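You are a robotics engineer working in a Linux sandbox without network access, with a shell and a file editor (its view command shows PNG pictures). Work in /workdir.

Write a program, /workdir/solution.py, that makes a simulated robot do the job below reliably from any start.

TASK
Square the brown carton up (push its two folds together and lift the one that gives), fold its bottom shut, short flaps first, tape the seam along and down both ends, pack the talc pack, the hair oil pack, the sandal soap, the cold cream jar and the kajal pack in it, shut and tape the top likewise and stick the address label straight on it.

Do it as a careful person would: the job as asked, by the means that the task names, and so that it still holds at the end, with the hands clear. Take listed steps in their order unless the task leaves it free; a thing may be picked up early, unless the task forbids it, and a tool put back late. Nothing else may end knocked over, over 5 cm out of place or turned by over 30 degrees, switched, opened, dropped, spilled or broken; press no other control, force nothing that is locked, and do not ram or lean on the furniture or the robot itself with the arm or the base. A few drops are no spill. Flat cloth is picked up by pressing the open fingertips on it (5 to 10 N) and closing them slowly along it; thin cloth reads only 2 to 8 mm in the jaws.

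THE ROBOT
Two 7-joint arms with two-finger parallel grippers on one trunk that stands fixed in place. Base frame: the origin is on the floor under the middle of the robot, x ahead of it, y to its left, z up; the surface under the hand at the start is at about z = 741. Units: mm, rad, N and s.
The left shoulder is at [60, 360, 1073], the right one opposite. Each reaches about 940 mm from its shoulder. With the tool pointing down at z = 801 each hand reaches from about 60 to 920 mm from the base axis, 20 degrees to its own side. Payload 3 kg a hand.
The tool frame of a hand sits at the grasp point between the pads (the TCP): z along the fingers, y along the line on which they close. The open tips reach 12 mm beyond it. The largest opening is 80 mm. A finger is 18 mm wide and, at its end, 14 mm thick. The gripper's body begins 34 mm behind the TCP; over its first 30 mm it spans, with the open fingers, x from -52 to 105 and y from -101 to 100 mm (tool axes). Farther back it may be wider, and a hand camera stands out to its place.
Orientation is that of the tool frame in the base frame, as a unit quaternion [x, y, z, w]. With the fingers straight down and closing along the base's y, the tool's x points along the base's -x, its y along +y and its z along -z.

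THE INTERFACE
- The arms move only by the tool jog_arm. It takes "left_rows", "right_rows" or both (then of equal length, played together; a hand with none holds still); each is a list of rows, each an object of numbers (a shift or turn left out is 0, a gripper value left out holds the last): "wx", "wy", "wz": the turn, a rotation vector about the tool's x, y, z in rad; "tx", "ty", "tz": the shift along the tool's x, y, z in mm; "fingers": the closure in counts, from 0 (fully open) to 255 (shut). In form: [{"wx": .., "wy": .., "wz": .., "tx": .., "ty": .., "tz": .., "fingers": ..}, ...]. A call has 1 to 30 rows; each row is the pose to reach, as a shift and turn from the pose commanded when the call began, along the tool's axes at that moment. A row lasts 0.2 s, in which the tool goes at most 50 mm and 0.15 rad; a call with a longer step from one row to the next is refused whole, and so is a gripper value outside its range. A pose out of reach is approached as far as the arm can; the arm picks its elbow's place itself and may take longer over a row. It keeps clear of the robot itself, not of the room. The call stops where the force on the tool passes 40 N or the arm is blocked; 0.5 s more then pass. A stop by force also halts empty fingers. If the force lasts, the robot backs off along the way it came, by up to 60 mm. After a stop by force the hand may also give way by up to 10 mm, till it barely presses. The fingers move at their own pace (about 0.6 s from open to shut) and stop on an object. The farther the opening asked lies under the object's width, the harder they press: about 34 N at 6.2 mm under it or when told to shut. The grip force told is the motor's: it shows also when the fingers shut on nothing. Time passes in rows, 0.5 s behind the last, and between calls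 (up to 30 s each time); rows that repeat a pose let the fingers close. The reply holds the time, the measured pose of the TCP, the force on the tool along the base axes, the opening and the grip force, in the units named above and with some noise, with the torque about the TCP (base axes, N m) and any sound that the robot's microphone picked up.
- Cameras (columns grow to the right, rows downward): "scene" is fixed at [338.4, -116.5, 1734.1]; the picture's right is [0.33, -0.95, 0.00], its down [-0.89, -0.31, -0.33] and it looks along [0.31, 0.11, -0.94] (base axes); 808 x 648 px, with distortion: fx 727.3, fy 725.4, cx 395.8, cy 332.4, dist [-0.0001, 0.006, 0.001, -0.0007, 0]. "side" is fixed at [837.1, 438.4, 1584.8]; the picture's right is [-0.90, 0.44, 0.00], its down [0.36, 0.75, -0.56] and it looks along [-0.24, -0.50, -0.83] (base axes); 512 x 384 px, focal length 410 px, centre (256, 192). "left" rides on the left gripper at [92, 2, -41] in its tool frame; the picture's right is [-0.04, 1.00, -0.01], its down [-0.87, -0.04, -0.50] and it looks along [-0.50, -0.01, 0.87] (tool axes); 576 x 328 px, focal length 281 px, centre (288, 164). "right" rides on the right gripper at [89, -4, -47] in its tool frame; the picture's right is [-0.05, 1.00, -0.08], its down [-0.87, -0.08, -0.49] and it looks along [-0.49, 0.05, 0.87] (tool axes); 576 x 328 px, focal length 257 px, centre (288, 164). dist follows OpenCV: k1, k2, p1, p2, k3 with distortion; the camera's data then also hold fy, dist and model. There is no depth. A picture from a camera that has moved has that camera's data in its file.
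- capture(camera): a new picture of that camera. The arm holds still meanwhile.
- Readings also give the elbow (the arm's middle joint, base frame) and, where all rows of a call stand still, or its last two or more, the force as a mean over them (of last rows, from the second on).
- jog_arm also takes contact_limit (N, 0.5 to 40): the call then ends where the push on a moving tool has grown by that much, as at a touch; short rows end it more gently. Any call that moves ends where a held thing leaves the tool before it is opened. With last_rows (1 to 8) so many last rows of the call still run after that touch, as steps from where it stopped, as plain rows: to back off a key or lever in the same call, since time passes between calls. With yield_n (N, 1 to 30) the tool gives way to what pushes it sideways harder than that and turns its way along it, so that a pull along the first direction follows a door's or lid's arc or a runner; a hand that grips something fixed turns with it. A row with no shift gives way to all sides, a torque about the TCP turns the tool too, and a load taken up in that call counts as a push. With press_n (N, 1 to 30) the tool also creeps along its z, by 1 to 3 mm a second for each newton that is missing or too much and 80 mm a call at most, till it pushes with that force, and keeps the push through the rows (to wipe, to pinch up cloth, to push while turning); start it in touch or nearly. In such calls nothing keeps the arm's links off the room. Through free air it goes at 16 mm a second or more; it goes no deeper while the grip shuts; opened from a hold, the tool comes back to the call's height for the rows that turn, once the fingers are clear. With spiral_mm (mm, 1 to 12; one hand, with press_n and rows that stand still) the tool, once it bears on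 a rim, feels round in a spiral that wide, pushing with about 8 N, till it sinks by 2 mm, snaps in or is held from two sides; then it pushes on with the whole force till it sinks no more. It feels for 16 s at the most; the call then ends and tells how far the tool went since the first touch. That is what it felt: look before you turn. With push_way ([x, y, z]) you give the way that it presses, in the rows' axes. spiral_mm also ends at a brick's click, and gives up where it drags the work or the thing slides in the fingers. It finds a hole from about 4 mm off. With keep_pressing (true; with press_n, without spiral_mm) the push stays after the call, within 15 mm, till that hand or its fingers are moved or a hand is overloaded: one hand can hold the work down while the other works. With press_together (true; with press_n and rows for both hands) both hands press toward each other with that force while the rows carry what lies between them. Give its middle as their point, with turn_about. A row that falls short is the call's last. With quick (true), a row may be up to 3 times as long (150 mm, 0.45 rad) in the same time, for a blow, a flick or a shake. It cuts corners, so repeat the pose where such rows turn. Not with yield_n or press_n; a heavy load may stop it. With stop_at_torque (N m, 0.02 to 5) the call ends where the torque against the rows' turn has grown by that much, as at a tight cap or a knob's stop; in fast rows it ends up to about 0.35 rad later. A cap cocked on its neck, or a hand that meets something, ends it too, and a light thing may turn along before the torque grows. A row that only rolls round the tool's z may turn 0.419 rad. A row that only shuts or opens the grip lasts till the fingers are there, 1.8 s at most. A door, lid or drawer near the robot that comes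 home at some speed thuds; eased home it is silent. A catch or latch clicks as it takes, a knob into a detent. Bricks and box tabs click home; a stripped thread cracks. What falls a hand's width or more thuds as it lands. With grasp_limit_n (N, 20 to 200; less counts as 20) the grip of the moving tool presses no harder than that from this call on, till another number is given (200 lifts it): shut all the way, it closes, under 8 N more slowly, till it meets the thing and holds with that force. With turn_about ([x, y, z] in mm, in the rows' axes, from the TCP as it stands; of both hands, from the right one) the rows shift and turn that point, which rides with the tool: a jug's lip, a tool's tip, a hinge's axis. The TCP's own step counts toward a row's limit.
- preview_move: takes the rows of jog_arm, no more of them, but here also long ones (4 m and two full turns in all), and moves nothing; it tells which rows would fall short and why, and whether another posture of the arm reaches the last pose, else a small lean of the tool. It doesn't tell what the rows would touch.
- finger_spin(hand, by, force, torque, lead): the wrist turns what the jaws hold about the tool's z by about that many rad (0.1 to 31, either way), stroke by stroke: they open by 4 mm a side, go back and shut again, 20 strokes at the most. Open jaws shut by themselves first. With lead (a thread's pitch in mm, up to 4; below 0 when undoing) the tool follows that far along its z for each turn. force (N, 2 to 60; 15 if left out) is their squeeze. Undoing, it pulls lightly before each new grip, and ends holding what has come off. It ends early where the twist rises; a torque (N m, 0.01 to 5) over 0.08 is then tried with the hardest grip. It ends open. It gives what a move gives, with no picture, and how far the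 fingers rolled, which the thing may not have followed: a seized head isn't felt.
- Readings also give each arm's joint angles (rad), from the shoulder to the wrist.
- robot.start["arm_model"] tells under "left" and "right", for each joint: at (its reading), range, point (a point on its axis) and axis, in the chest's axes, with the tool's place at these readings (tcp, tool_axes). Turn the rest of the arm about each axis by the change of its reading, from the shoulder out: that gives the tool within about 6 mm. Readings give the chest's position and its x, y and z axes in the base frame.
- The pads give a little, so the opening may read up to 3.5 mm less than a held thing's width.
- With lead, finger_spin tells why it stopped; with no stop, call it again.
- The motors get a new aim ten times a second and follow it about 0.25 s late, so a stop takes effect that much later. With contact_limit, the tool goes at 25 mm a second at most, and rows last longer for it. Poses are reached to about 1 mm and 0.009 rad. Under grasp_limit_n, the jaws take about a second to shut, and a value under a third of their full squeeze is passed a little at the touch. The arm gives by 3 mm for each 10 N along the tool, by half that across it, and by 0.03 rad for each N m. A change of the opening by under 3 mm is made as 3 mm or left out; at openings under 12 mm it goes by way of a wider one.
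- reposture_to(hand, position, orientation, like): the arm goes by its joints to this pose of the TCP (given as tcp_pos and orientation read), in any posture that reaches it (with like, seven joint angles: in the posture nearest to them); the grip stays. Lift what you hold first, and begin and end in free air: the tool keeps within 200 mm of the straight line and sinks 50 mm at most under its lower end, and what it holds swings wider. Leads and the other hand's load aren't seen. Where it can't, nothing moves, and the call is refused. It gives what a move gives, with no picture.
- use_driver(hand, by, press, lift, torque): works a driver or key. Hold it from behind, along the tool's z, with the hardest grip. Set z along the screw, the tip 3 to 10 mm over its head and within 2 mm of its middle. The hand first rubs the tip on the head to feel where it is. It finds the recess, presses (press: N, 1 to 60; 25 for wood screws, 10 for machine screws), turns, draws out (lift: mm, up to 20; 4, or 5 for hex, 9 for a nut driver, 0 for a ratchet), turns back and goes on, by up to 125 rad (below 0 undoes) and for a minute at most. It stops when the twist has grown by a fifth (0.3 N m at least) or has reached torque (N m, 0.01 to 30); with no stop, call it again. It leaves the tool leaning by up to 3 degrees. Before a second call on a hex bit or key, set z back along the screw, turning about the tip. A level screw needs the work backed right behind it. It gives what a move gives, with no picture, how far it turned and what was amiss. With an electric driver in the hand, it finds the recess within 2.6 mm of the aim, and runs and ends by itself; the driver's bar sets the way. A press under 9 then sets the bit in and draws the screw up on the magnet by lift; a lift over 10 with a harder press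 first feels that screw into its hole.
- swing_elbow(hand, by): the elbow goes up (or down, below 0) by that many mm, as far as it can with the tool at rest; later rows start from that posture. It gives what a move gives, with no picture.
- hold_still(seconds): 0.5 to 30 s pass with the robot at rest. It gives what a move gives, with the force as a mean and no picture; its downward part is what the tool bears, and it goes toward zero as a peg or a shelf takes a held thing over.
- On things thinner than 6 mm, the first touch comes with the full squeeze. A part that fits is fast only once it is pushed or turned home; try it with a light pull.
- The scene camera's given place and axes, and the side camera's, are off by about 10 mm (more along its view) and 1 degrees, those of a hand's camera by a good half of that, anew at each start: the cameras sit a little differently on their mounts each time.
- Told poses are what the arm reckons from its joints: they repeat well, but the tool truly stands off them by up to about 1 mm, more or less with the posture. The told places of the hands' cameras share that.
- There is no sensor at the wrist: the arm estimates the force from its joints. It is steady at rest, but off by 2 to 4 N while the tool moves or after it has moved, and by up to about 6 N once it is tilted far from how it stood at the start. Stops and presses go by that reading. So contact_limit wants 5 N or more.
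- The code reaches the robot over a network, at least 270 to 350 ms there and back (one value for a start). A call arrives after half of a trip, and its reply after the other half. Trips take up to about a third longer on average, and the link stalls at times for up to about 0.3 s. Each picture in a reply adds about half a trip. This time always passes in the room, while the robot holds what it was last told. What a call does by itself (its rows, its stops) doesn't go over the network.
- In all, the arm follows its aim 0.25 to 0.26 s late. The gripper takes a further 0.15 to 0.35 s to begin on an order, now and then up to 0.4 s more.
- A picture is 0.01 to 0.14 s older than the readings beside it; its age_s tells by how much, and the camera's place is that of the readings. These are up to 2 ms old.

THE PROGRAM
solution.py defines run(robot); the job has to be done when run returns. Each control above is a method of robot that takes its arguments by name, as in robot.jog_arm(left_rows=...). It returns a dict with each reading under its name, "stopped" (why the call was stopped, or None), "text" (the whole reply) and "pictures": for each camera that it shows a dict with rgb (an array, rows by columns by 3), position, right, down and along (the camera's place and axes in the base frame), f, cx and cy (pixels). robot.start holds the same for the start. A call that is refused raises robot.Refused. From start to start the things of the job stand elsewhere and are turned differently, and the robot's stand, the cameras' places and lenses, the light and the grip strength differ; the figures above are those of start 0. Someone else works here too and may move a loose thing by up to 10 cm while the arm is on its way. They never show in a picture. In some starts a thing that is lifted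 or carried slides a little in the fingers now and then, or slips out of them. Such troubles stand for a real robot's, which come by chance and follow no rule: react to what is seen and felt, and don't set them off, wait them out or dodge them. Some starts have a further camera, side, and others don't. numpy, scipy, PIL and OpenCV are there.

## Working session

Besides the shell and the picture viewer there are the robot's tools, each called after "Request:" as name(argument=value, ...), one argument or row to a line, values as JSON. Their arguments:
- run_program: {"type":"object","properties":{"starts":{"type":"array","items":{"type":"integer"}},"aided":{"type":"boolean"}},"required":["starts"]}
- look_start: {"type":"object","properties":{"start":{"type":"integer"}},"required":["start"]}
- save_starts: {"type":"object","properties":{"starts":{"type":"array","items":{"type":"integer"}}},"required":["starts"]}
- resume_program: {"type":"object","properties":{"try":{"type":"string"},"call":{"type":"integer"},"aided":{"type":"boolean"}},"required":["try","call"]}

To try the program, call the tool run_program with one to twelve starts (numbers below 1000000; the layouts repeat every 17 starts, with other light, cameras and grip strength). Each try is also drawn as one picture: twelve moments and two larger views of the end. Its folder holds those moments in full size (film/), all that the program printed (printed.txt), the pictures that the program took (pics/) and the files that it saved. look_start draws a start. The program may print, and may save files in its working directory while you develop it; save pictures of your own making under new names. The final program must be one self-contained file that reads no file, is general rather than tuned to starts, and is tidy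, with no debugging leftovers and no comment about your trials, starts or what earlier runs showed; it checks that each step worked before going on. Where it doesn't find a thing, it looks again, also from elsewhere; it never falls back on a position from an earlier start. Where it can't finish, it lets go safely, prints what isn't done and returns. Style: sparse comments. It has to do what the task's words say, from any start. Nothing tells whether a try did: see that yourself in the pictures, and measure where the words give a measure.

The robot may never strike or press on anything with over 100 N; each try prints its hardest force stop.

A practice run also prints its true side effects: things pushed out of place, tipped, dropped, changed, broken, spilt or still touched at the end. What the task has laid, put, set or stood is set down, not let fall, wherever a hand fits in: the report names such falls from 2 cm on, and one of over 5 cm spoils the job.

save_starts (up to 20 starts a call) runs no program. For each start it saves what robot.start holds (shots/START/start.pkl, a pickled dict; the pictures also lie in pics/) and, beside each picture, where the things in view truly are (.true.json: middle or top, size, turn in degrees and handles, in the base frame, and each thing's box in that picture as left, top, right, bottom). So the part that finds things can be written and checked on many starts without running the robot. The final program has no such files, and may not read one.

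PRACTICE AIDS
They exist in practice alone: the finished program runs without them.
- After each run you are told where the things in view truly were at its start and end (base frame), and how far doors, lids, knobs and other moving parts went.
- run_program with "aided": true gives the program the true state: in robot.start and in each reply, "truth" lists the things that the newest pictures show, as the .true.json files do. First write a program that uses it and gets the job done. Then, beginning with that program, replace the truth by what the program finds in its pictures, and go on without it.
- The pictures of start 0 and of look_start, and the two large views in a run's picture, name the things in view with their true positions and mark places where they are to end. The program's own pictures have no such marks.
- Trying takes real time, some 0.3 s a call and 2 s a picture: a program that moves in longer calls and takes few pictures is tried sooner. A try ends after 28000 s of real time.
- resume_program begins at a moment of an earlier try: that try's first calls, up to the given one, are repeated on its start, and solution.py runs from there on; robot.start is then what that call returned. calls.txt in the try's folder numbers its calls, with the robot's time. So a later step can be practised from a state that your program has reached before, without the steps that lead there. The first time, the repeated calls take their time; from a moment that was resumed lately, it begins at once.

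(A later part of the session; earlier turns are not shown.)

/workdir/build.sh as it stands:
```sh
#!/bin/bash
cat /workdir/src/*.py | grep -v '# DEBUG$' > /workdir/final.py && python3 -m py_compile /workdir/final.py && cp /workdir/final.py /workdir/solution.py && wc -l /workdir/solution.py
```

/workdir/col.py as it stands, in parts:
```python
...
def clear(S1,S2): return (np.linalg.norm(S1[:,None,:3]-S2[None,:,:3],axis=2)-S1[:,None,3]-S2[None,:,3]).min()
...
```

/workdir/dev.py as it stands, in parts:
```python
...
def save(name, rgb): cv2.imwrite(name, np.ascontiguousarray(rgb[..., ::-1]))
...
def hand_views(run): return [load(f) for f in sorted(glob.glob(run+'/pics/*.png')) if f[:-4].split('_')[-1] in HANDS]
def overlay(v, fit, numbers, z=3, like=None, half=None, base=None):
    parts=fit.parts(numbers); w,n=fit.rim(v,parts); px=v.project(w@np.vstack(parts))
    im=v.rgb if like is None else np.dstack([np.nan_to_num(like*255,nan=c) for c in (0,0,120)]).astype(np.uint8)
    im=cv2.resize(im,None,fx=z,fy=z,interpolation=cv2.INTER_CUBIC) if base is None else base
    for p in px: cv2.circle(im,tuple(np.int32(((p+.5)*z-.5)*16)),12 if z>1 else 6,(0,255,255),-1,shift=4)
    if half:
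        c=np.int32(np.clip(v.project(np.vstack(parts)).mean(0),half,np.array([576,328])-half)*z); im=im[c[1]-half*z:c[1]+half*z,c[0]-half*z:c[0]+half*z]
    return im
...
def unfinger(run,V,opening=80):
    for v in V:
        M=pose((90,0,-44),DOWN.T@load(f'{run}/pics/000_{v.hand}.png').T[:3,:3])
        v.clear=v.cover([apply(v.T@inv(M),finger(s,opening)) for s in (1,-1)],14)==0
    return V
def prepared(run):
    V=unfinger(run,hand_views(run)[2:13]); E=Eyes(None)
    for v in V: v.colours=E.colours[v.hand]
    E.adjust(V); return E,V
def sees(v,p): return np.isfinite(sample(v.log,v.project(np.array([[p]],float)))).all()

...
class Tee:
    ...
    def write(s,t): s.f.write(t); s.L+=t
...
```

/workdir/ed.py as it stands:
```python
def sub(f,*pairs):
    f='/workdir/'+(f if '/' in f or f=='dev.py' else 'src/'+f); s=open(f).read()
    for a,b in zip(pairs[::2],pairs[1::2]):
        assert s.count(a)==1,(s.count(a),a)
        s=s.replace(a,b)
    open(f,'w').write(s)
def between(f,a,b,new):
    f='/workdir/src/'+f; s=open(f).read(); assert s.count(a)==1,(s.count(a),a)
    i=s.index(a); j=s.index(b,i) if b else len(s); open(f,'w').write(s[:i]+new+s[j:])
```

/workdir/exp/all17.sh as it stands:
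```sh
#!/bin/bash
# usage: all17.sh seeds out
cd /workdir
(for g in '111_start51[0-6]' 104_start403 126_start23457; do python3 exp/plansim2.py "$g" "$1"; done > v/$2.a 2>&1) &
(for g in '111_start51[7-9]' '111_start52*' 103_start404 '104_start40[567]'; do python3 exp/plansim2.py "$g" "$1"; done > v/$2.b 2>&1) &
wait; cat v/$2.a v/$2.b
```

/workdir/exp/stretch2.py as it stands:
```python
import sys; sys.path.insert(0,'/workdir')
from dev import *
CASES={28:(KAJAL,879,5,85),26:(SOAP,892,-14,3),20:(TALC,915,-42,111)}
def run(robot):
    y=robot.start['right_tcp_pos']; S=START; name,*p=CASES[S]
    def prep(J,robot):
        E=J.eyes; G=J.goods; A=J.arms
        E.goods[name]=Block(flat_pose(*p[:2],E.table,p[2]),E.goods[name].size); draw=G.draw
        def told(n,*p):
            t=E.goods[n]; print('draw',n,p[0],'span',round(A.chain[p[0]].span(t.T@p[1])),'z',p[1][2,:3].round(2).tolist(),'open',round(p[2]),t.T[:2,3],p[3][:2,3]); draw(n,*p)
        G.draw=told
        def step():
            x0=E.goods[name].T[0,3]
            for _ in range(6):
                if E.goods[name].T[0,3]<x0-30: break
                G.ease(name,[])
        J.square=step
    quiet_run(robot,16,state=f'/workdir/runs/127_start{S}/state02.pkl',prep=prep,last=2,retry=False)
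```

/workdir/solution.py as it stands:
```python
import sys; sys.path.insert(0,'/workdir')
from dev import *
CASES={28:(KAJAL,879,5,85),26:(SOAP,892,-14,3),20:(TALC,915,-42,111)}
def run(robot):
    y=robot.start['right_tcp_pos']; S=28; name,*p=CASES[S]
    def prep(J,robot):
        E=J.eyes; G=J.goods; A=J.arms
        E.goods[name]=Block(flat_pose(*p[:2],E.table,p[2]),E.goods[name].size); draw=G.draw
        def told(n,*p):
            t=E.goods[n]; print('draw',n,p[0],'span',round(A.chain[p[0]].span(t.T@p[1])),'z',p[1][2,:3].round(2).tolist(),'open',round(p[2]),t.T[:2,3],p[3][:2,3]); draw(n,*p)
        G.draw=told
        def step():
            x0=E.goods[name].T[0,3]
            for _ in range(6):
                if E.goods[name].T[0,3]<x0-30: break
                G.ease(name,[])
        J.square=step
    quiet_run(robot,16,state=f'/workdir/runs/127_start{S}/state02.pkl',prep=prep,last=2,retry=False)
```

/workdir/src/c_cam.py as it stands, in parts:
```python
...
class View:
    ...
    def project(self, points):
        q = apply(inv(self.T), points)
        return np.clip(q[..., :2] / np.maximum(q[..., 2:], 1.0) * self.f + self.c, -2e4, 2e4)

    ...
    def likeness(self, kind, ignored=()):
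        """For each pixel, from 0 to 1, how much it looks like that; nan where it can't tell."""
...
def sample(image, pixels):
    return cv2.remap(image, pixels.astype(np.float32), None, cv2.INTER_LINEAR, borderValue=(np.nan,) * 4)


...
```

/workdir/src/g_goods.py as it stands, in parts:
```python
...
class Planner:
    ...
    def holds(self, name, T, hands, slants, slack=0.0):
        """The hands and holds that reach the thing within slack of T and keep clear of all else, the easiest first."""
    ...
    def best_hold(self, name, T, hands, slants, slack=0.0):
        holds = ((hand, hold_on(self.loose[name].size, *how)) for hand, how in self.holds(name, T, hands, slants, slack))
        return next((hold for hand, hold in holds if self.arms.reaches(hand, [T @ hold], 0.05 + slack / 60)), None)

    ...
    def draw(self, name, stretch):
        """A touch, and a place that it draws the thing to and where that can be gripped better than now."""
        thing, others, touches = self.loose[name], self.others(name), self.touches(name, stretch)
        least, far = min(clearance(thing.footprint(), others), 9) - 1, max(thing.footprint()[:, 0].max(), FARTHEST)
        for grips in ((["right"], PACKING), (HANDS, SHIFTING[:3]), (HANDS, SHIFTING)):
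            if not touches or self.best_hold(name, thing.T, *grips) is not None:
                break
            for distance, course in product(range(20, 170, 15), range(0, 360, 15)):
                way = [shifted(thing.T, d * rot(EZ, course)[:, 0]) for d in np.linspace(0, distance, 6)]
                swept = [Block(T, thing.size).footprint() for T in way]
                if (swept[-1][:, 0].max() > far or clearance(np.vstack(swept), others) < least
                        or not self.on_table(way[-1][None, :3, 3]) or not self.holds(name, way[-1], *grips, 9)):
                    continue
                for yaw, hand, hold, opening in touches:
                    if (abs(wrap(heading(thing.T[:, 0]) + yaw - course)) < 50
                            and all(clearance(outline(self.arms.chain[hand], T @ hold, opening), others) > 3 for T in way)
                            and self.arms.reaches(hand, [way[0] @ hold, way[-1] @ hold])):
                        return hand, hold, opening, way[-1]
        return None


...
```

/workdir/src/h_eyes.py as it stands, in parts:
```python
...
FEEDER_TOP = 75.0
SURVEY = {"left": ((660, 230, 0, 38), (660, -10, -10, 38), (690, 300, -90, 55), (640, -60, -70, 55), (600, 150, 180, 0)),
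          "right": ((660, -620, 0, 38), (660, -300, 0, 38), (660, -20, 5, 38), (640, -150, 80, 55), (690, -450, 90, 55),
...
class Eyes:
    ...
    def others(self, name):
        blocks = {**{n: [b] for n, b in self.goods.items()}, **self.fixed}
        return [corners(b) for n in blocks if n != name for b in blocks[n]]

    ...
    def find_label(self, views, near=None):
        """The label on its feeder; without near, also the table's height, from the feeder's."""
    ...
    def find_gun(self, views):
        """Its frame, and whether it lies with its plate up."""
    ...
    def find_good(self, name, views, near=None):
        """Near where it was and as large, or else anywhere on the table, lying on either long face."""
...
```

Request:
resume_program(
  try="127_start28",
  call=81,
  aided=true,
)

```text
start 28: the program ran to its end; ended at 217 s after 16 calls; force stops 0; side effects: none; picture: runs/128_start28/film.png
truly, at the start (base frame, mm): brown carton middle [766.0, -186.0, 735.0], turned -102.0 degrees; talc pack middle [652.0, 193.0, 749.0], turned -105.0 degrees; brown carton inside top [724.0, -178.0, 812.0], turned -102.0 degrees; hair oil pack middle [638.0, 47.0, 752.0], turned -121.0 degrees; sandal soap middle [746.0, 90.0, 748.0], turned -70.0 degrees; cold cream jar middle [760.0, 238.0, 751.0], turned 52.0 degrees; kajal pack middle [826.0, 2.0, 744.0], turned -104.0 degrees; address label middle [865.0, 155.0, 809.0], turned -71.0 degrees; brown carton back bottom flap middle [650.0, -315.0, 745.0], turned to 0.0 degrees (shut 90.0, open 0.0); brown carton right bottom flap middle [647.0, -351.0, 738.0], turned to -0.0 degrees (shut 90.0, open 0.0); brown carton front bottom flap middle [681.0, -169.0, 735.0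], turned to 0.0 degrees (shut 90.0, open 0.0); brown carton back wall middle [735.0, -333.0, 745.0], turned to 178.0 degrees (shut 90.0, open 0.0); brown carton left bottom flap middle [692.0, -135.0, 742.0], turned to 0.0 degrees (shut 90.0, open 0.0); brown carton left wall middle [773.0, -152.0, 742.0], turned to 2.0 degrees (shut 90.0, open 0.0); brown carton back top flap middle [819.0, -351.0, 745.0], turned to 0.0 degrees (shut 90.0, open 0.0); brown carton front top flap middle [850.0, -204.0, 735.0], turned to 0.0 degrees (shut 90.0, open 0.0)
truly, at the end (base frame, mm): brown carton middle [766.0, -186.0, 735.0], turned -102.0 degrees; talc pack middle [652.0, 193.0, 749.0], turned -105.0 degrees; brown carton inside top [724.0, -178.0, 812.0], turned -102.0 degrees; hair oil pack middle [638.0, 47.0, 752.0], turned -121.0 degrees; sandal soap middle [746.0, 90.0, 748.0], turned -70.0 degrees; cold cream jar middle [760.0, 238.0, 751.0], turned 52.0 degrees; kajal pack middle [803.0, 6.0, 744.0], turned -106.0 degrees; address label middle [865.0, 155.0, 809.0], turned -71.0 degrees; brown carton left wall middle [773.0, -152.0, 742.0], turned to 2.0 degrees (shut 90.0, open 0.0); brown carton left bottom flap middle [692.0, -135.0, 742.0], turned to 0.0 degrees (shut 90.0, open 0.0); brown carton front bottom flap middle [681.0, -169.0, 735.0], turned to 0.0 degrees (shut 90.0, open 0.0); brown carton left top flap middle [854.0, -169.0, 742.0], turned to 0.0 degrees (shut 90.0, open 0.0); brown carton front top flap middle [850.0, -204.0, 735.0], turned to 0.0 degrees (shut 90.0, open 0.0); label feeder middle [890.0, 163.0, 771.0], turned -71.0 degrees; leaflet middle [997.0, -252.0, 866.0], turned -102.0 degrees; brown carton back wall middle [735.0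, -333.0, 745.0], turned to 178.0 degrees (shut 90.0, open 0.0)
truly, parts that move: brown carton back bottom flap turns from 90 (shut) to 0 (open) degrees: 0 at the start, 0 to 0 on the way, 0 at the end; brown carton right bottom flap turns from 90 (shut) to 0 (open) degrees: -0 at the start, -0 to -0 on the way, -0 at the end; brown carton front bottom flap turns from 90 (shut) to 0 (open) degrees: 0 at the start, 0 to 0 on the way, 0 at the end; brown carton back wall turns from 90 (shut) to 0 (open) degrees: 178 at the start, 178 to 178 on the way, 178 at the end; brown carton left bottom flap turns from 90 (shut) to 0 (open) degrees: 0 at the start, 0 to 0 on the way, 0 at the end; brown carton left wall turns from 90 (shut) to 0 (open) degrees: 2 at the start, 2 to 2 on the way, 2 at the end; brown carton back top flap turns from 90 (shut) to 0 (open) degrees: 0 at the start, 0 to 0 on the way, 0 at the end; brown carton front top flap turns from 90 (shut) to 0 (open) degrees: 0 at the start, 0 to 0 on the way, 0 at the end
== 2 square the carton up [33] 181s real 0
draw kajal pack right span 714 z [-0.24, -0.36, -0.9] open 26 [879.   5.] [799.   5.]
   [36] see kajal pack 876 -6 85 [87 23 20] q70 e(11.5 -2.3 -0.3)
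draw kajal pack right span 713 z [-0.24, -0.36, -0.9] open 26 [875.7  -6.2] [765.7  -6.2]
   [40] see kajal pack 876 3 85 [87 24 20] q100 e(2.4 -2.5 0.1)
draw kajal pack right span 715 z [0.24, -0.36, -0.9] open 26 [876.3   2.9] [796.3   2.9]
   [44] see kajal pack 877 3 85 [87 24 20] q93 e(2.3 -1.4 0.1)
  [46] 208.1 jog_arm  R [865.3 -42.1 762.7] F[-0.5  0.2  2.4] w26.1 STOP stopped in row 18 (right hand): touch
   drawn to [796.3   2.9]
   [49] see kajal pack 803 3 74 [88 27 20] q82 e(3.1 1.0 0.3)
END 216.1 24
```

```bash
cd /workdir && sed 's/START/20/' exp/stretch2.py > solution.py
```

```text
(no output)
```

Request:
resume_program(
  try="127_start20",
  call=40,
  aided=true,
)

```text
start 20: the program ran to its end; ended at 153 s after 27 calls; force stops 0; side effects: none; picture: runs/129_start20/film.png
truly, at the start (base frame, mm): brown carton middle [694.0, -178.0, 748.0], turned -99.0 degrees; talc pack middle [885.0, -43.0, 761.0], turned 102.0 degrees; brown carton inside top [652.0, -172.0, 825.0], turned -99.0 degrees; hair oil pack middle [642.0, 95.0, 764.0], turned -75.0 degrees; sandal soap middle [745.0, 52.0, 760.0], turned 32.0 degrees; cold cream jar middle [572.0, 109.0, 763.0], turned -142.0 degrees; kajal pack middle [554.0, -25.0, 756.0], turned -102.0 degrees; address label middle [851.0, 180.0, 822.0], turned -93.0 degrees; brown carton back bottom flap middle [586.0, -313.0, 757.0], turned to 0.0 degrees (shut 90.0, open 0.0); brown carton front bottom flap middle [609.0, -165.0, 748.0], turned to 0.0 degrees (shut 90.0, open 0.0); brown carton left bottom flap middle [618.0, -131.0, 755.0], turned to 0.0 degrees (shut 90.0, open 0.0); brown carton back wall middle [671.0, -326.0, 757.0], turned to 178.0 degrees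 (shut 90.0, open 0.0); brown carton left wall middle [699.0, -144.0, 755.0], turned to 2.0 degrees (shut 90.0, open 0.0); label feeder middle [877.0, 178.0, 784.0], turned -93.0 degrees; brown carton back top flap middle [756.0, -340.0, 757.0], turned to 0.0 degrees (shut 90.0, open 0.0)
truly, at the end (base frame, mm): brown carton middle [694.0, -178.0, 748.0], turned -99.0 degrees; talc pack middle [807.0, 22.0, 761.0], turned 115.0 degrees; brown carton inside top [652.0, -172.0, 825.0], turned -99.0 degrees; hair oil pack middle [642.0, 95.0, 764.0], turned -75.0 degrees; sandal soap middle [660.0, 220.0, 760.0], turned 25.0 degrees; cold cream jar middle [572.0, 109.0, 763.0], turned -142.0 degrees; kajal pack middle [554.0, -25.0, 756.0], turned -102.0 degrees; address label middle [851.0, 180.0, 822.0], turned -93.0 degrees; brown carton left wall middle [699.0, -144.0, 755.0], turned to 2.0 degrees (shut 90.0, open 0.0); brown carton left top flap middle [781.0, -156.0, 755.0], turned to 0.0 degrees (shut 90.0, open 0.0); brown carton left bottom flap middle [618.0, -131.0, 755.0], turned to 0.0 degrees (shut 90.0, open 0.0); label feeder middle [877.0, 178.0, 784.0], turned -93.0 degrees; brown carton front top flap middle [779.0, -192.0, 748.0], turned to 0.0 degrees (shut 90.0, open 0.0); brown carton front bottom flap middle [609.0, -165.0, 748.0], turned to 0.0 degrees (shut 90.0, open 0.0); brown carton back wall middle [671.0, -326.0, 757.0], turned to 178.0 degrees (shut 90.0, open 0.0); brown carton back top flap middle [756.0, -340.0, 757.0], turned to 0.0 degrees (shut 90.0, open 0.0)
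truly, parts that move: brown carton back bottom flap turns from 90 (shut) to 0 (open) degrees: 0 at the start, 0 to 0 on the way, 0 at the end; brown carton front bottom flap turns from 90 (shut) to 0 (open) degrees: 0 at the start, 0 to 0 on the way, 0 at the end; brown carton left bottom flap turns from 90 (shut) to 0 (open) degrees: 0 at the start, 0 to 0 on the way, 0 at the end; brown carton back wall turns from 90 (shut) to 0 (open) degrees: 178 at the start, 178 to 178 on the way, 178 at the end; brown carton left wall turns from 90 (shut) to 0 (open) degrees: 2 at the start, 2 to 2 on the way, 2 at the end; brown carton back top flap turns from 90 (shut) to 0 (open) degrees: 0 at the start, 0 to 0 on the way, 0 at the end; brown carton left top flap turns from 90 (shut) to 0 (open) degrees: 0 at the start, 0 to 0 on the way, 0 at the end; brown carton front top flap turns from 90 (shut) to 0 (open) degrees: 0 at the start, 0 to 0 on the way, 0 at the end
== 2 square the carton up [31] 88s real 0
   [37] see sandal soap 745 53 32 [74 49 26] q100 e(0.4 1.1 -0.3)
draw talc pack right span 715 z [0.41, 0.47, -0.78] open 34 [915. -42.] [806.7  20.5]
   [52] see talc pack 915 -42 111 [101  50  29] q87 e(-0.4 0.1 -0.2)
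  [54] 141.4 jog_arm  R [865.9 -10.9 781. ] F[0.  0.4 0.9] w34.1 STOP stopped in row 17 (right hand): touch
   drawn to [806.7  20.5]
   [58] see talc pack 807 21 115 [101  50  29] q82 e(-0.6 0.1 0.5)
END 151.8 44
```

```bash
cd /workdir && python3 - <<'EOF'
from ed import *
sub('src/g_goods.py','''or not self.holds(name, way[-1], *grips, 9)):''','''or self.best_hold(name, way[-1], *grips, 9) is None):''')
EOF
time exp/all17.sh '[0,1,2,3]' p1
```

```text
510 1 1s; 510 1 1s; 510 1 1s; 510 1 1s; 511 8 13s; 511 7 11s; 511 8 14s; 511 8 14s; 512 5 4s; 512 5 4s; 512 5 4s; 512 5 3s; 513 4 3s; 513 3 2s; 513 4 5s; 513 4 4s; 514 4 3s; 514 4 3s; 514 4 3s; 514 4 3s; 515 6 4s; 515 5 4s; 515 5 4s; 515 5 4s; 516 2 2s; 516 2 2s; 516 2 2s; 516 2 2s; 403 6 5s; 403 6 5s; 403 6 5s; 403 6 5s; 23457 8 17s; 23457 7 18s; 23457 7 13s; 23457 7 13s; 517 3 5s; 517 3 5s; 517 3 6s; 517 3 5s; 518 4 3s; 518 4 3s; 518 4 2s; 518 4 2s; 519 6 6s; 519 5 4s; 519 5 5s; 519 6 6s; 520 4 14s; 520 4 14s; 520 4 14s; 520 4 13s; 521 3 3s; 521 4 4s; 521 4 4s; 521 4 4s; 404 4 6s; 404 3 6s; 404 5 7s; 404 4 7s; 405 7 14s; 405 7 13s; 405 7 14s; 405 7 14s; 406 5 6s; 406 5 8s; 406 5 5s; 406 5 5s; 407 3 5s; 407 4 4s; 407 3 5s; 407 3 4s; 
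real	4m11.412s
user	7m33.420s
sys	0m0.428s
```

```bash
cd /workdir && (exp/all17.sh 'range(10,20)' p2 > v/p2.txt 2>&1 &) ; sleep 570; cat v/p2.a v/p2.b | tr ';' '\n' | grep -v '^ *[0-9]* [0-9]* [0-9]*s$' | cut -c1-260; cat v/p2.a v/p2.b | tr ';' '\n' | wc -l
```

```text
 518 8 11 | Sl:talc>680,20 Sl:oil>560,240 | ok ok ok Sl:cream>660,200 ok M:kajal>892,-5 HAUL FAIL no hand gets at the kajal pack 3s [892.  -5.]119
 405 14 10 | Sr:oil>640,20 M:talc>891,-66 Sr:sandal>600,200 Dr:talc>826,-66 Sl:oil>700,260 Dl:kajal>660,-1 Sl:kajal>820,260 Sl:cream>700,200 Sr:talc>640,20 | ok Dl:oil>730,279 Sl:oil>640,100 ok ok Sl:cream>660,200 ok Sl:kajal>660,200 ok 28s
 
161
```

```bash
cd /workdir && cat v/p2.txt | tr ';' '\n' | grep -c FAIL; cat src/c_cam.py | sed -n 1,175p
```

```text
0


# ---------------------------------------------------------------- pictures
# A colour is log(red / green) + 1j * log(blue / green), counted from the table's.

TALC, OIL, SOAP, JAR, KAJAL = GOODS = ("talc pack", "hair oil pack", "sandal soap", "cold cream jar", "kajal pack")
COLOURS = {TALC: 0.35 + 0.26j, OIL: -0.36 - 0.26j, SOAP: 0.14 - 0.82j, JAR: -0.4 + 0.66j, "card": 0.17 - 0.16j, "red": 0.85 + 0.14j}


def colour_of(log):
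    return log[..., 0] - log[..., 1] + 1j * (log[..., 2] - log[..., 1])


class View:
    def __init__(self, picture, hand):
        self.hand, self.rgb = hand, np.ascontiguousarray(picture["rgb"], np.uint8)
        axes = np.column_stack([picture["right"], picture["down"], picture["along"]])
        self.T = pose(picture["position"], Rotation.from_matrix(axes).as_matrix())
        self.f, self.c = picture["f"], np.array([picture["cx"], picture["cy"]]) - 0.5
        self.log = np.log(cv2.GaussianBlur(self.rgb.astype(np.float32), (0, 0), 0.9) + 3)
        self.clear, self.colours = np.ones(self.rgb.shape[:2], bool), COLOURS

    def project(self, points):
        q = apply(inv(self.T), points)
        return np.clip(q[..., :2] / np.maximum(q[..., 2:], 1.0) * self.f + self.c, -2e4, 2e4)

    def rays(self, pixels):
        """In the camera's axes."""
        return np.column_stack([(pixels - self.c) / self.f, np.ones(len(pixels))])

    def cover(self, parts, grown=0):
        mask = np.zeros(self.clear.shape, np.uint8)
        for part in parts:
            cv2.fillConvexPoly(mask, cv2.convexHull(np.int32(16 * self.project(part))), 1, shift=4)
        return cv2.dilate(mask, np.ones((2 * grown + 1,) * 2)) if grown else mask

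    def likeness(self, kind, ignored=()):
        """For each pixel, from 0 to 1, how much it looks like that; nan where it can't tell."""
        colour, light = colour_of(self.log), self.log.max(-1)
        if kind in COLOURS:
            q = colour / self.colours[kind]
            like = np.minimum(1.2 * q.real - 1.3 * np.maximum(abs(q.imag) - 0.15, 0), 3 * (light + 2))
            if kind == TALC:
                like = np.minimum(like, 4.3 - 2 * q.real)
        elif kind == "table":
            like = np.minimum((0.17 - abs(colour)) / 0.12, (light + 0.9) / 0.4)
        elif kind == "label":
            like = np.exp(self.log.min(-1)) / 1.7
        else:
            around = np.minimum(cv2.morphologyEx(light, cv2.MORPH_CLOSE, np.ones((81, 81))), 0.15)
            like = np.minimum((around - self.log[..., 0] - 0.1) / 0.7, (0.7 - abs(colour)) / 0.15)
            like = cv2.morphologyEx(like, cv2.MORPH_CLOSE, np.ones((5, 5)))
        like = np.clip(like, 0, 1 + (kind == KAJAL)).astype(np.float32)
        like[~self.clear | (self.cover(ignored, 2) > 0)] = np.nan
        return like


def sample(image, pixels):
    return cv2.remap(image, pixels.astype(np.float32), None, cv2.INTER_LINEAR, borderValue=(np.nan,) * 4)


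def meet(A, d, B, e):
    """For rays of two cameras: where they pass each other, by what angle they miss, and the sine between them."""
    d, e = (np.einsum("...ij,...j->...i", T[..., :3, :3], v) for T, v in ((A, d), (B, e)))
    base, across = B[..., :3, 3] - A[..., :3, 3], np.cross(d, e)
    sine = np.linalg.norm(across, axis=-1) + 1e-9
    a, b, miss = (np.sum(v * across, -1) / sine ** 2 for v in (np.cross(base, e), np.cross(base, d), base * sine[:, None]))
    return A[..., :3, 3] + a[:, None] * d, miss / (np.hypot(a, b) + 1e-9), sine


def calibrate(views):
    """How each hand's camera sits off its told place, from marks that two pictures share."""
    marks, pairs, rays = [], [], []
    for view in views:
        grey = cv2.cvtColor(view.rgb, cv2.COLOR_RGB2GRAY)
        points, looks = cv2.SIFT_create(contrastThreshold=0.02, enable_precise_upscale=True).detectAndCompute(
            cv2.convertScaleAbs(grey, alpha=150 / np.percentile(grey, 75)), view.clear.astype(np.uint8))
        marks.append((view.rays(np.array([p.pt for p in points])), np.sqrt(looks / looks.sum(1, keepdims=True))))
    for i, j in combinations(range(len(views)), 2):
        alike = [m for m, second in cv2.BFMatcher().knnMatch(marks[i][1], marks[j][1], 2) if m.distance < 0.8 * second.distance]
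        d, e = marks[i][0][[m.queryIdx for m in alike]], marks[j][0][[m.trainIdx for m in alike]]
        point, miss, sine = meet(views[i].T, d, views[j].T, e)
        good = (abs(miss) < 0.06) & (abs(point[:, 2] - TABLE - 100) < 150) & (abs(point[:, 0] - 875) < 425) & (sine > 0.1)
        if good.sum() >= 5:
            pairs += [(i, j)] * good.sum()
            rays += list(np.stack([d[good], e[good]], 1))
    if len(pairs) < 60:
        raise Failed("the hands' cameras show too little to be calibrated")
    pairs, rays = np.array(pairs), np.array(rays)

    def offsets(x):
        return {hand: pose(5 * p[:3], Rotation.from_rotvec(0.01 * p[3:]).as_matrix()) for hand, p in zip(HANDS, x.reshape(2, 6))}

    def misses(x, kept):
        off = offsets(x)
        T = np.array([view.T @ off[view.hand] for view in views])[pairs[kept]]
        return np.r_[270 * meet(T[:, 0], rays[kept, 0], T[:, 1], rays[kept, 1])[1], 0.3 * x]

    x, kept = np.zeros(12), slice(None)
    for scale in (4, 1, 0.5):
        x = least_squares(misses, x, args=(kept,), loss="cauchy", f_scale=scale).x
        kept = abs(misses(x, slice(None))[:-12]) < 4 * scale
    return offsets(x)


class Fit:
    """Fits a shape's outline to pictures. Its numbers are x, y, z, yaw and what the shape takes to give its convex parts."""

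    def __init__(self, views, kind, shape, ignored=()):
        self.shape, self.choosy = shape, 0.7 * (kind == KAJAL)
        self.seen = [(view, view.likeness(kind, ignored)) for view in views]
        self.gains = [np.nan_to_num(np.minimum(like, 1) - (0.4 if kind in GOODS else 0.5)) for _, like in self.seen]

    def parts(self, numbers):
        T = flat_pose(*numbers[:4])
        return [apply(T, part) for part in self.shape(*numbers[4:])]

    def plan(self, points, unseen=0.0):
        likes = np.array([sample(like, view.project(points)) for view, like in self.seen]) - unseen
        return np.nansum(likes, 0) / (np.isfinite(likes).sum(0) + 0.5) + unseen

    def matches(self, numbers):
        parts = self.parts(numbers)
        return np.array([gain[view.cover(parts).view(bool)].sum() for (view, _), gain in zip(self.seen, self.gains)])

    def covered(self, numbers):
        """Glare hides a thing's colour from some pictures, so those that speak against it count less."""
        matches = self.matches(numbers)
        return np.maximum(matches, 0.2 * matches).sum()

    def telling(self, numbers):
        """The pictures with the least glare on the thing, unless most speak against it."""
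        matches, parts = self.matches(numbers), self.parts(numbers)
        shares = matches / [np.isfinite(like[view.cover(parts) > 0]).sum() + 200 for view, like in self.seen]
        doubted = 2 * np.sum(matches > 0) < np.sum(matches != 0)
        return [pair for pair, share in zip(self.seen, shares) if doubted or share > self.choosy * shares.max()] or self.seen

    def climb(self, guess, spread, scales=(0.6, 0.3, 0.12)):
        def score(x):
            return self.covered(guess + x * spread) - 5 * len(self.seen) * (x[2] ** 2 + np.sum(x[4:] ** 2))

        x = np.zeros(len(guess))
        best = score(x)
        for scale in scales:
            for _ in range(4):
                before = best
                for k, sign in product(np.flatnonzero(spread), (1, -1)):
                    step = sign * scale * np.eye(len(x))[k]
                    while (trial := score(x + step)) > best + 0.5:
                        x, best = x + step, trial
                if best == before:
                    break
        return guess + x * spread

    def rim(self, view, parts):
        """Points on the outline, as weights of the parts' corners, and the way out at each."""
        corners = np.eye(sum(map(len, parts)))
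        weights, normals, first = [], [], 0
        for part in parts:
            pixels = view.project(part)
            hull = cv2.convexHull(pixels.astype(np.float32), returnPoints=False)[:, 0]
            for a, b in zip(hull, np.roll(hull, -1)):
                dx, dy = pixels[b] - pixels[a] + 1e-9
                n = int(np.clip(np.hypot(dx, dy) / 3, 1, 40))
                t = (np.arange(n)[:, None] + 0.5) / n
                weights.append((1 - t) * corners[first + a] + t * corners[first + b])
                normals += [unit((dy, -dx))] * n
            first += len(part)
        weights, normals = np.vstack(weights), np.array(normals)
        beyond = view.project(weights @ np.vstack(parts))[:, None] + normals[:, None] * np.array([[2.5], [5]])
        free = sample(view.cover(parts).astype(np.float32), beyond).max(1) < 0.3
        return weights[free], normals[free]

    def edges(self, view, like, parts, reach):
        weights, normals = self.rim(view, parts)
```

```bash
cd /workdir && cat > exp/j987.py <<'EOF'
import sys; sys.path.insert(0,'/workdir')
from dev import *
E,V=prepared('/workdir/runs/126_start987654')
acc=E.accept
def accept(w,fits,least):
    if w==JAR: print([(n.round().astype(int).tolist(),round(q,2)) for n,q in fits]); E.f=fits
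    return acc(w,fits,0)
E.accept=accept
E.find_label(V); E.find_gun(V)
for n in GOODS: E.find_good(n,V)
fit=Fit(V,JAR,lid_shape,E.others(JAR)); n=max(E.f,key=lambda f:f[1])[0]; ims=[]
for v in V:
    if sees(v,n[:3]+(0,0,30)): ims.append(np.vstack([overlay(v,fit,n,3,half=45),overlay(v,fit,n,3,like=v.likeness(JAR) if hasattr(v,'likeness') else None,half=45)]))
save('v/j987.png',np.hstack(ims))
EOF
python3 exp/j987.py
```

```text
   gun 9469 q0.84 / 2303 q0.38
[([552, 361, 736, 0, 50, 50, 34], np.float32(0.48)), ([1090, 137, 736, 0, 50, 50, 34], np.float64(0.0)), ([548, 197, 736, 0, 50, 50, 34], np.float64(0.0))]
```

View /workdir/v/j987.png

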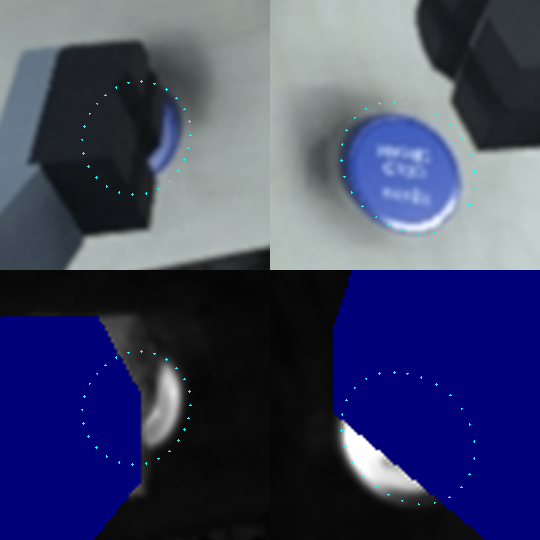

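```bash
cd /workdir && sed -n 175,215p src/c_cam.py; cat v/p2.txt | tr ';' '\n' | grep FAIL | cut -c1-250; cat runs/126_start987654/printed.txt
```

```text
        weights, normals = self.rim(view, parts)
        if not len(weights):
            return view, weights, normals, np.zeros(0), np.zeros(0)
        pixels, steps = view.project(weights @ np.vstack(parts)), np.arange(-reach - 1.5, reach + 1.6, 0.5)
        profile = sample(like, pixels[:, None] + normals[:, None] * steps[:, None])
        shown = np.isfinite(profile).all(1)
        fall, steps = profile[shown, :-6] - profile[shown, 6:], steps[3:-3]
        peak = steps[(fall * (1 - 0.3 * (steps / reach) ** 2)).argmax(1)]
        crest = np.maximum(fall, 1e-6) ** 4 * (abs(steps - peak[:, None]) < 2.1)
        at = np.sum(pixels * normals, 1)[shown] + crest @ steps / crest.sum(1)
        return view, weights[shown], normals[shown], at, np.clip(fall.max(1) / 0.25 - 0.4, 0, 1)

    def refine(self, numbers, guess, spread):
        """The numbers that put the outline on the pictures' edges, and the share of it that lies on one."""
        free = np.flatnonzero(spread)
        numbers, seen = numbers.copy(), self.telling(numbers)

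        def misses(numbers):
            corners = np.vstack(self.parts(numbers))
            return np.concatenate([np.sum(view.project(w @ corners) * n, 1) - at for view, w, n, at, _ in found])

        for reach in (7, 5, 3, 3):
            found = [self.edges(view, like, self.parts(numbers), reach) for view, like in seen]
            strength = np.concatenate([f[-1] for f in found])
            for _ in range(4):
                miss = misses(numbers)
                J = np.column_stack([misses(numbers + 0.1 * np.eye(len(numbers))[k]) - miss for k in free]) * spread[free] / 0.1
                weight = strength / (3 + len(miss) / 50) / (1 + (3 * miss / reach) ** 2)
                pull = J.T @ (weight * miss) + (numbers - guess)[free] / spread[free]
                numbers[free] -= spread[free] * np.linalg.solve(J.T * weight @ J + np.eye(len(free)), pull)
        return numbers, strength @ (abs(misses(numbers)) < 1.7) / max(len(strength), 25)

    def best(self, guesses, spread, tried=1):
        spread, fits = np.array(spread, float), []
        for guess in sorted(np.array(guesses, float), key=self.covered)[-tried:]:
            rough = self.climb(guess, spread)
            guess[[0, 1, 3]] = rough[[0, 1, 3]]
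            fits.append(self.refine(rough, guess, spread))
        return max(fits, key=lambda fit: fit[1])
Trying to tape the bottom: what the right hand held has slipped out.
The parcel is packed, taped and labelled.
```

```bash
cd /workdir && cat > exp/cover.py <<'EOF'
import sys; sys.path.insert(0,'/workdir')
from dev import *
run='/workdir/runs/126_start987654'; V=unfinger(run,hand_views(run)[2:13])
ys=np.arange(480,-200,-20); print('    ',''.join(f'{y//10:<10}' for y in ys[::5]))
for x in range(960,500,-30):
    o=''
    for y in ys:
        p=np.array([[[x,y,770.]]]); o+=f"{sum(np.nan_to_num(sample(v.clear.astype(np.float32),v.project(p)))[0,0]>.5 for v in V)} "
    print(x,'',o)
print(sorted([(int(t[n]['centre'][1]),int(t[n]['centre'][0])) for t in map(truth0,range(17)) for n in GOODS])[-16:])
EOF
python3 exp/cover.py
```

```text
     48        38        28        18        8         -2        -12       
960  1 1 0 0 0 1 1 2 2 3 3 3 3 4 4 4 4 4 4 5 5 5 4 4 5 6 6 5 5 5 5 5 5 5 
930  2 2 2 2 2 3 3 3 3 3 3 4 4 4 4 4 4 4 4 5 5 5 5 5 5 7 7 6 6 6 6 7 7 7 
900  2 2 2 2 3 3 3 3 3 3 3 4 5 5 5 5 5 5 5 6 6 6 7 7 6 7 8 8 8 8 8 7 8 8 
870  2 2 2 2 3 3 3 3 3 3 3 4 5 6 6 6 6 6 6 6 6 7 7 7 7 8 9 10 10 10 10 9 8 7 
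840  2 2 2 3 3 3 4 4 4 4 4 5 6 6 6 6 6 6 6 6 6 7 7 7 7 7 9 9 10 10 10 9 8 7 
810  2 2 2 3 3 3 5 5 5 5 5 5 6 6 6 6 6 6 6 6 6 7 7 7 7 7 9 9 9 10 10 9 8 7 
780  2 2 2 3 3 3 5 5 5 5 5 5 6 6 6 6 6 6 6 6 6 7 7 7 7 7 9 9 9 9 10 9 7 7 
750  2 2 3 3 3 3 4 5 5 5 5 5 6 6 6 6 6 6 6 6 6 7 7 7 7 8 9 9 9 9 8 9 8 8 
720  2 2 3 3 3 3 4 5 5 5 5 5 6 6 6 6 6 6 6 6 6 7 8 8 8 8 9 9 9 9 8 8 8 8 
690  2 3 3 3 3 3 4 5 5 5 5 5 6 6 6 6 6 6 6 6 6 7 7 8 8 8 9 9 9 9 8 8 7 8 
660  2 3 3 3 3 4 4 5 5 5 5 5 6 6 6 6 6 6 6 6 6 7 7 8 8 8 8 9 9 9 8 7 7 7 
630  1 3 3 3 3 4 4 4 5 5 5 5 5 5 5 5 5 6 6 6 6 7 7 7 8 8 8 9 9 9 8 7 7 7 
600  2 1 2 2 2 3 4 4 5 5 4 5 5 5 5 5 5 5 6 6 5 5 6 6 8 8 8 8 8 8 7 6 6 6 
570  0 0 0 0 0 1 2 2 3 3 4 5 5 4 4 4 4 4 5 5 5 5 6 6 7 7 7 8 8 7 6 5 4 5 
540  0 0 0 0 0 0 0 1 2 2 2 4 3 3 3 3 4 4 4 3 5 5 6 6 6 6 6 8 8 7 5 5 4 4 
510  0 0 0 0 0 0 1 1 1 2 2 3 3 3 3 3 3 3 4 5 4 4 5 4 4 5 5 5 6 4 2 2 3 4 
[(201, 886), (206, 728), (210, 683), (223, 589), (224, 729), (238, 572), (238, 760), (247, 608), (250, 668), (253, 672), (276, 632), (288, 675), (331, 542), (342, 918), (363, 554), (384, 632)]
```

```bash
cd /workdir && python3 - <<'EOF'
from ed import *
sub('src/h_eyes.py','''(640, -60, -70, 55), (600, 150, 180, 0)),''','''(640, -60, -70, 55), (600, 150, 180, 0),
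                   (470, 360, 180, 0)),''')
s=open('dev.py').read().replace('hand_views(run)[2:13]',"hand_views(run)[2:13+('(470, 360' in open(run+'/solution.py').read())]"); open('dev.py','w').write(s)
EOF
./build.sh && cp solution.py v/final_130.py
```

```text
1868 /workdir/solution.py
```

Request:
run_program(
  starts=[612348,23457,551,552,553,554,555,556,557,558,559,560],
)

```text
start 612348: the program ran to its end; ended at 1596 s after 686 calls; force stops 0; side effects: none; picture: runs/130_start612348/film.png
truly, at the start (base frame, mm): brown carton middle [700.0, -268.0, 750.0], turned -95.0 degrees; talc pack middle [660.0, 11.0, 762.0], turned -129.0 degrees; brown carton inside top [658.0, -264.0, 827.0], turned -95.0 degrees; hair oil pack middle [567.0, -2.0, 765.0], turned 84.0 degrees; sandal soap middle [558.0, 145.0, 761.0], turned -151.0 degrees; cold cream jar middle [703.0, 192.0, 767.0], turned -105.0 degrees; kajal pack middle [803.0, -15.0, 758.0], turned 118.0 degrees; address label middle [795.0, 130.0, 823.0], turned -86.0 degrees; brown carton front bottom flap middle [614.0, -260.0, 750.0], turned to 0.0 degrees (shut 90.0, open 0.0); brown carton left bottom flap middle [621.0, -225.0, 756.0], turned to 0.0 degrees (shut 90.0, open 0.0); brown carton back bottom flap middle [601.0, -409.0, 759.0], turned to 0.0 degrees (shut 90.0, open 0.0); brown carton left wall middle [703.0, -233.0, 756.0], turned to 2.0 degrees (shut 90.0, open 0.0); brown carton right bottom flap middle [601.0, -445.0, 753.0], turned to -0.0 degrees (shut 90.0, open 0.0); brown carton back wall middle [687.0, -417.0, 759.0], turned to 178.0 degrees (shut 90.0, open 0.0); brown carton right wall middle [683.0, -452.0, 753.0], turned to 2.0 degrees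 (shut 90.0, open 0.0); brown carton left top flap middle [785.0, -240.0, 756.0], turned to 0.0 degrees (shut 90.0, open 0.0)
truly, at the end (base frame, mm): brown carton middle [656.0, -164.0, 798.0], turned -9.0 degrees; talc pack middle [714.0, -254.0, 770.0], turned -94.0 degrees; brown carton inside top [645.0, -239.0, 756.0], turned -9.0 degrees; hair oil pack middle [577.0, -229.0, 772.0], turned 79.0 degrees; sandal soap middle [640.0, -234.0, 765.0], turned -99.0 degrees; kajal pack middle [700.0, -250.0, 793.0], turned -101.0 degrees; address label middle [651.0, -206.0, 848.0], turned -99.0 degrees; brown carton back top flap middle [639.0, -278.0, 846.0], turned to 90.2 degrees (shut 90.0, open 0.0); brown carton left top flap middle [572.0, -228.0, 842.0], turned to 89.9 degrees (shut 90.0, open 0.0); brown carton back wall middle [633.0, -316.0, 798.0], turned to 90.2 degrees (shut 90.0, open 0.0); brown carton left wall middle [534.0, -223.0, 798.0], turned to 89.8 degrees (shut 90.0, open 0.0)
truly, parts that move: brown carton front bottom flap turns from 90 (shut) to 0 (open) degrees: 0 at the start, 0 to 90.3 on the way, 90 at the end; brown carton left bottom flap turns from 90 (shut) to 0 (open) degrees: 0 at the start, 0 to 101.9 on the way, 89.7 at the end; brown carton back bottom flap turns from 90 (shut) to 0 (open) degrees: 0 at the start, 0 to 90.3 on the way, 90 at the end; brown carton left wall turns from 90 (shut) to 0 (open) degrees: 2 at the start, 2 to 100 on the way, 89.8 at the end; brown carton right bottom flap turns from 90 (shut) to 0 (open) degrees: -0 at the start, -0 to 102.9 on the way, 89.7 at the end; brown carton back wall turns from 90 (shut) to 0 (open) degrees: 178 at the start, 47.8 to 178 on the way, 90.2 at the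 end; brown carton right wall turns from 90 (shut) to 0 (open) degrees: 2 at the start, 2 to 132.2 on the way, 89.8 at the end; brown carton left top flap turns from 90 (shut) to 0 (open) degrees: 0 at the start, -34 to 101.8 on the way, 89.9 at the end
The parcel is packed, taped and labelled.

start 23457: the program ran to its end; ended at 1675 s after 722 calls; force stops 0; side effects: none; picture: runs/130_start23457/film.png
truly, at the start (base frame, mm): brown carton middle [717.0, -241.0, 734.0], turned -99.0 degrees; talc pack middle [871.0, -22.0, 749.0], turned 4.0 degrees; brown carton inside top [675.0, -234.0, 811.0], turned -99.0 degrees; hair oil pack middle [681.0, -21.0, 752.0], turned 75.0 degrees; sandal soap middle [763.0, -19.0, 747.0], turned -100.0 degrees; cold cream jar middle [623.0, 105.0, 750.0], turned -47.0 degrees; kajal pack middle [699.0, 149.0, 743.0], turned 87.0 degrees; address label middle [790.0, 111.0, 808.0], turned -88.0 degrees; label feeder middle [816.0, 112.0, 770.0], turned -88.0 degrees; brown carton back bottom flap middle [608.0, -374.0, 743.0], turned to 0.0 degrees (shut 90.0, open 0.0); brown carton back wall middle [693.0, -388.0, 743.0], turned to 178.0 degrees (shut 90.0, open 0.0); brown carton front bottom flap middle [632.0, -227.0, 734.0], turned to 0.0 degrees (shut 90.0, open 0.0); brown carton left bottom flap middle [641.0, -193.0, 741.0], turned to 0.0 degrees (shut 90.0, open 0.0); brown carton left wall middle [723.0, -206.0, 741.0], turned to 2.0 degrees (shut 90.0, open 0.0); brown carton back top flap middle [778.0, -402.0, 743.0], turned to 0.0 degrees (shut 90.0, open 0.0); brown carton front top flap middle [802.0, -255.0, 734.0], turned to 0.0 degrees (shut 90.0, open 0.0)
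truly, at the end (base frame, mm): brown carton middle [656.0, -164.0, 782.0], turned -9.0 degrees; talc pack middle [718.0, -249.0, 756.0], turned 79.0 degrees; brown carton inside top [645.0, -240.0, 740.0], turned -9.0 degrees; hair oil pack middle [576.0, -219.0, 759.0], turned 78.0 degrees; sandal soap middle [642.0, -229.0, 750.0], turned -99.0 degrees; cold cream jar middle [641.0, -227.0, 782.0], turned 31.0 degrees; kajal pack middle [703.0, -243.0, 782.0], turned 80.0 degrees; address label middle [649.0, -208.0, 832.0], turned -99.0 degrees; brown carton back top flap middle [640.0, -278.0, 830.0], turned to 90.2 degrees (shut 90.0, open 0.0); brown carton left top flap middle [572.0, -229.0, 827.0], turned to 89.9 degrees (shut 90.0, open 0.0); brown carton back wall middle [634.0, -316.0, 782.0], turned to 90.2 degrees (shut 90.0, open 0.0); brown carton left wall middle [534.0, -223.0, 782.0], turned to 89.8 degrees (shut 90.0, open 0.0)
truly, parts that move: brown carton back bottom flap turns from 90 (shut) to 0 (open) degrees: 0 at the start, 0 to 90.3 on the way, 90 at the end; brown carton back wall turns from 90 (shut) to 0 (open) degrees: 178 at the start, 48 to 178 on the way, 90.2 at the end; brown carton front bottom flap turns from 90 (shut) to 0 (open) degrees: 0 at the start, 0 to 90.3 on the way, 90 at the end; brown carton left bottom flap turns from 90 (shut) to 0 (open) degrees: 0 at the start, 0 to 102.5 on the way, 89.7 at the end; brown carton left wall turns from 90 (shut) to 0 (open) degrees: 2 at the start, 2 to 132 on the way, 89.8 at the end; brown carton back top flap turns from 90 (shut) to 0 (open) degrees: 0 at the start, -44.7 to 90.3 on the way, 90.2 at the end; brown carton front top flap turns from 90 (shut) to 0 (open) degrees: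 0 at the start, -35 to 90.3 on the way, 90.2 at the end; brown carton left top flap turns from 90 (shut) to 0 (open) degrees: 0 at the start, -34.3 to 105.4 on the way, 89.9 at the end
The parcel is packed, taped and labelled.

start 551: the program ran to its end; ended at 1564 s after 675 calls; force stops 0; side effects: none; picture: runs/130_start551/film.png
truly, at the start (base frame, mm): brown carton middle [765.0, -148.0, 737.0], turned -85.0 degrees; talc pack middle [827.0, 97.0, 750.0], turned -69.0 degrees; brown carton inside top [723.0, -152.0, 813.0], turned -85.0 degrees; hair oil pack middle [616.0, 118.0, 753.0], turned -37.0 degrees; sandal soap middle [632.0, 276.0, 748.0], turned -76.0 degrees; cold cream jar middle [728.0, 206.0, 753.0], turned 129.0 degrees; kajal pack middle [648.0, 28.0, 745.0], turned 6.0 degrees; address label middle [844.0, 243.0, 810.0], turned -75.0 degrees; brown carton front bottom flap middle [679.0, -156.0, 737.0], turned to 0.0 degrees (shut 90.0, open 0.0); brown carton left bottom flap middle [680.0, -120.0, 743.0], turned to 0.0 degrees (shut 90.0, open 0.0); brown carton back bottom flap middle [692.0, -305.0, 746.0], turned to 0.0 degrees (shut 90.0, open 0.0); brown carton left wall middle [762.0, -113.0, 743.0], turned to 2.0 degrees (shut 90.0, open 0.0); brown carton back wall middle [778.0, -298.0, 746.0], turned to 178.0 degrees (shut 90.0, open 0.0); brown carton left top flap middle [844.0, -106.0, 743.0], turned to 0.0 degrees (shut 90.0, open 0.0); brown carton front top flap middle [851.0, -141.0, 737.0], turned to 0.0 degrees (shut 90.0, open 0.0)
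truly, at the end (base frame, mm): brown carton middle [663.0, -163.0, 785.0], turned -9.0 degrees; talc pack middle [722.0, -248.0, 757.0], turned 79.0 degrees; brown carton inside top [650.0, -239.0, 743.0], turned -9.0 degrees; hair oil pack middle [582.0, -216.0, 760.0], turned 79.0 degrees; sandal soap middle [648.0, -230.0, 752.0], turned -100.0 degrees; cold cream jar middle [646.0, -226.0, 783.0], turned 167.0 degrees; kajal pack middle [706.0, -244.0, 782.0], turned 79.0 degrees; address label middle [656.0, -209.0, 835.0], turned -99.0 degrees; brown carton back top flap middle [645.0, -278.0, 833.0], turned to 90.2 degrees (shut 90.0, open 0.0); brown carton left top flap middle [578.0, -227.0, 829.0], turned to 89.9 degrees (shut 90.0, open 0.0); brown carton back wall middle [639.0, -315.0, 785.0], turned to 90.6 degrees (shut 90.0, open 0.0); brown carton left wall middle [540.0, -221.0, 785.0], turned to 89.4 degrees (shut 90.0, open 0.0)
truly, parts that move: brown carton front bottom flap turns from 90 (shut) to 0 (open) degrees: 0 at the start, 0 to 90.3 on the way, 90 at the end; brown carton left bottom flap turns from 90 (shut) to 0 (open) degrees: 0 at the start, 0 to 101.6 on the way, 89.7 at the end; brown carton back bottom flap turns from 90 (shut) to 0 (open) degrees: 0 at the start, 0 to 90.3 on the way, 90 at the end; brown carton left wall turns from 90 (shut) to 0 (open) degrees: 2 at the start, 2 to 132.6 on the way, 89.4 at the end; brown carton back wall turns from 90 (shut) to 0 (open) degrees: 178 at the start, 47.4 to 178 on the way, 90.6 at the end; brown carton left top flap turns from 90 (shut) to 0 (open) degrees: 0 at the start, -33.9 to 101.9 on the way, 89.9 at the end; brown carton front top flap turns from 90 (shut) to 0 (open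) degrees: 0 at the start, -35.1 to 90.3 on the way, 90.2 at the end; brown carton back top flap turns from 90 (shut) to 0 (open) degrees: 0 at the start, -44.3 to 90.3 on the way, 90.2 at the end
The parcel is packed, taped and labelled.

start 552: the program ran to its end; ended at 1545 s after 696 calls; force stops 0; side effects: none; picture: runs/130_start552/film.png
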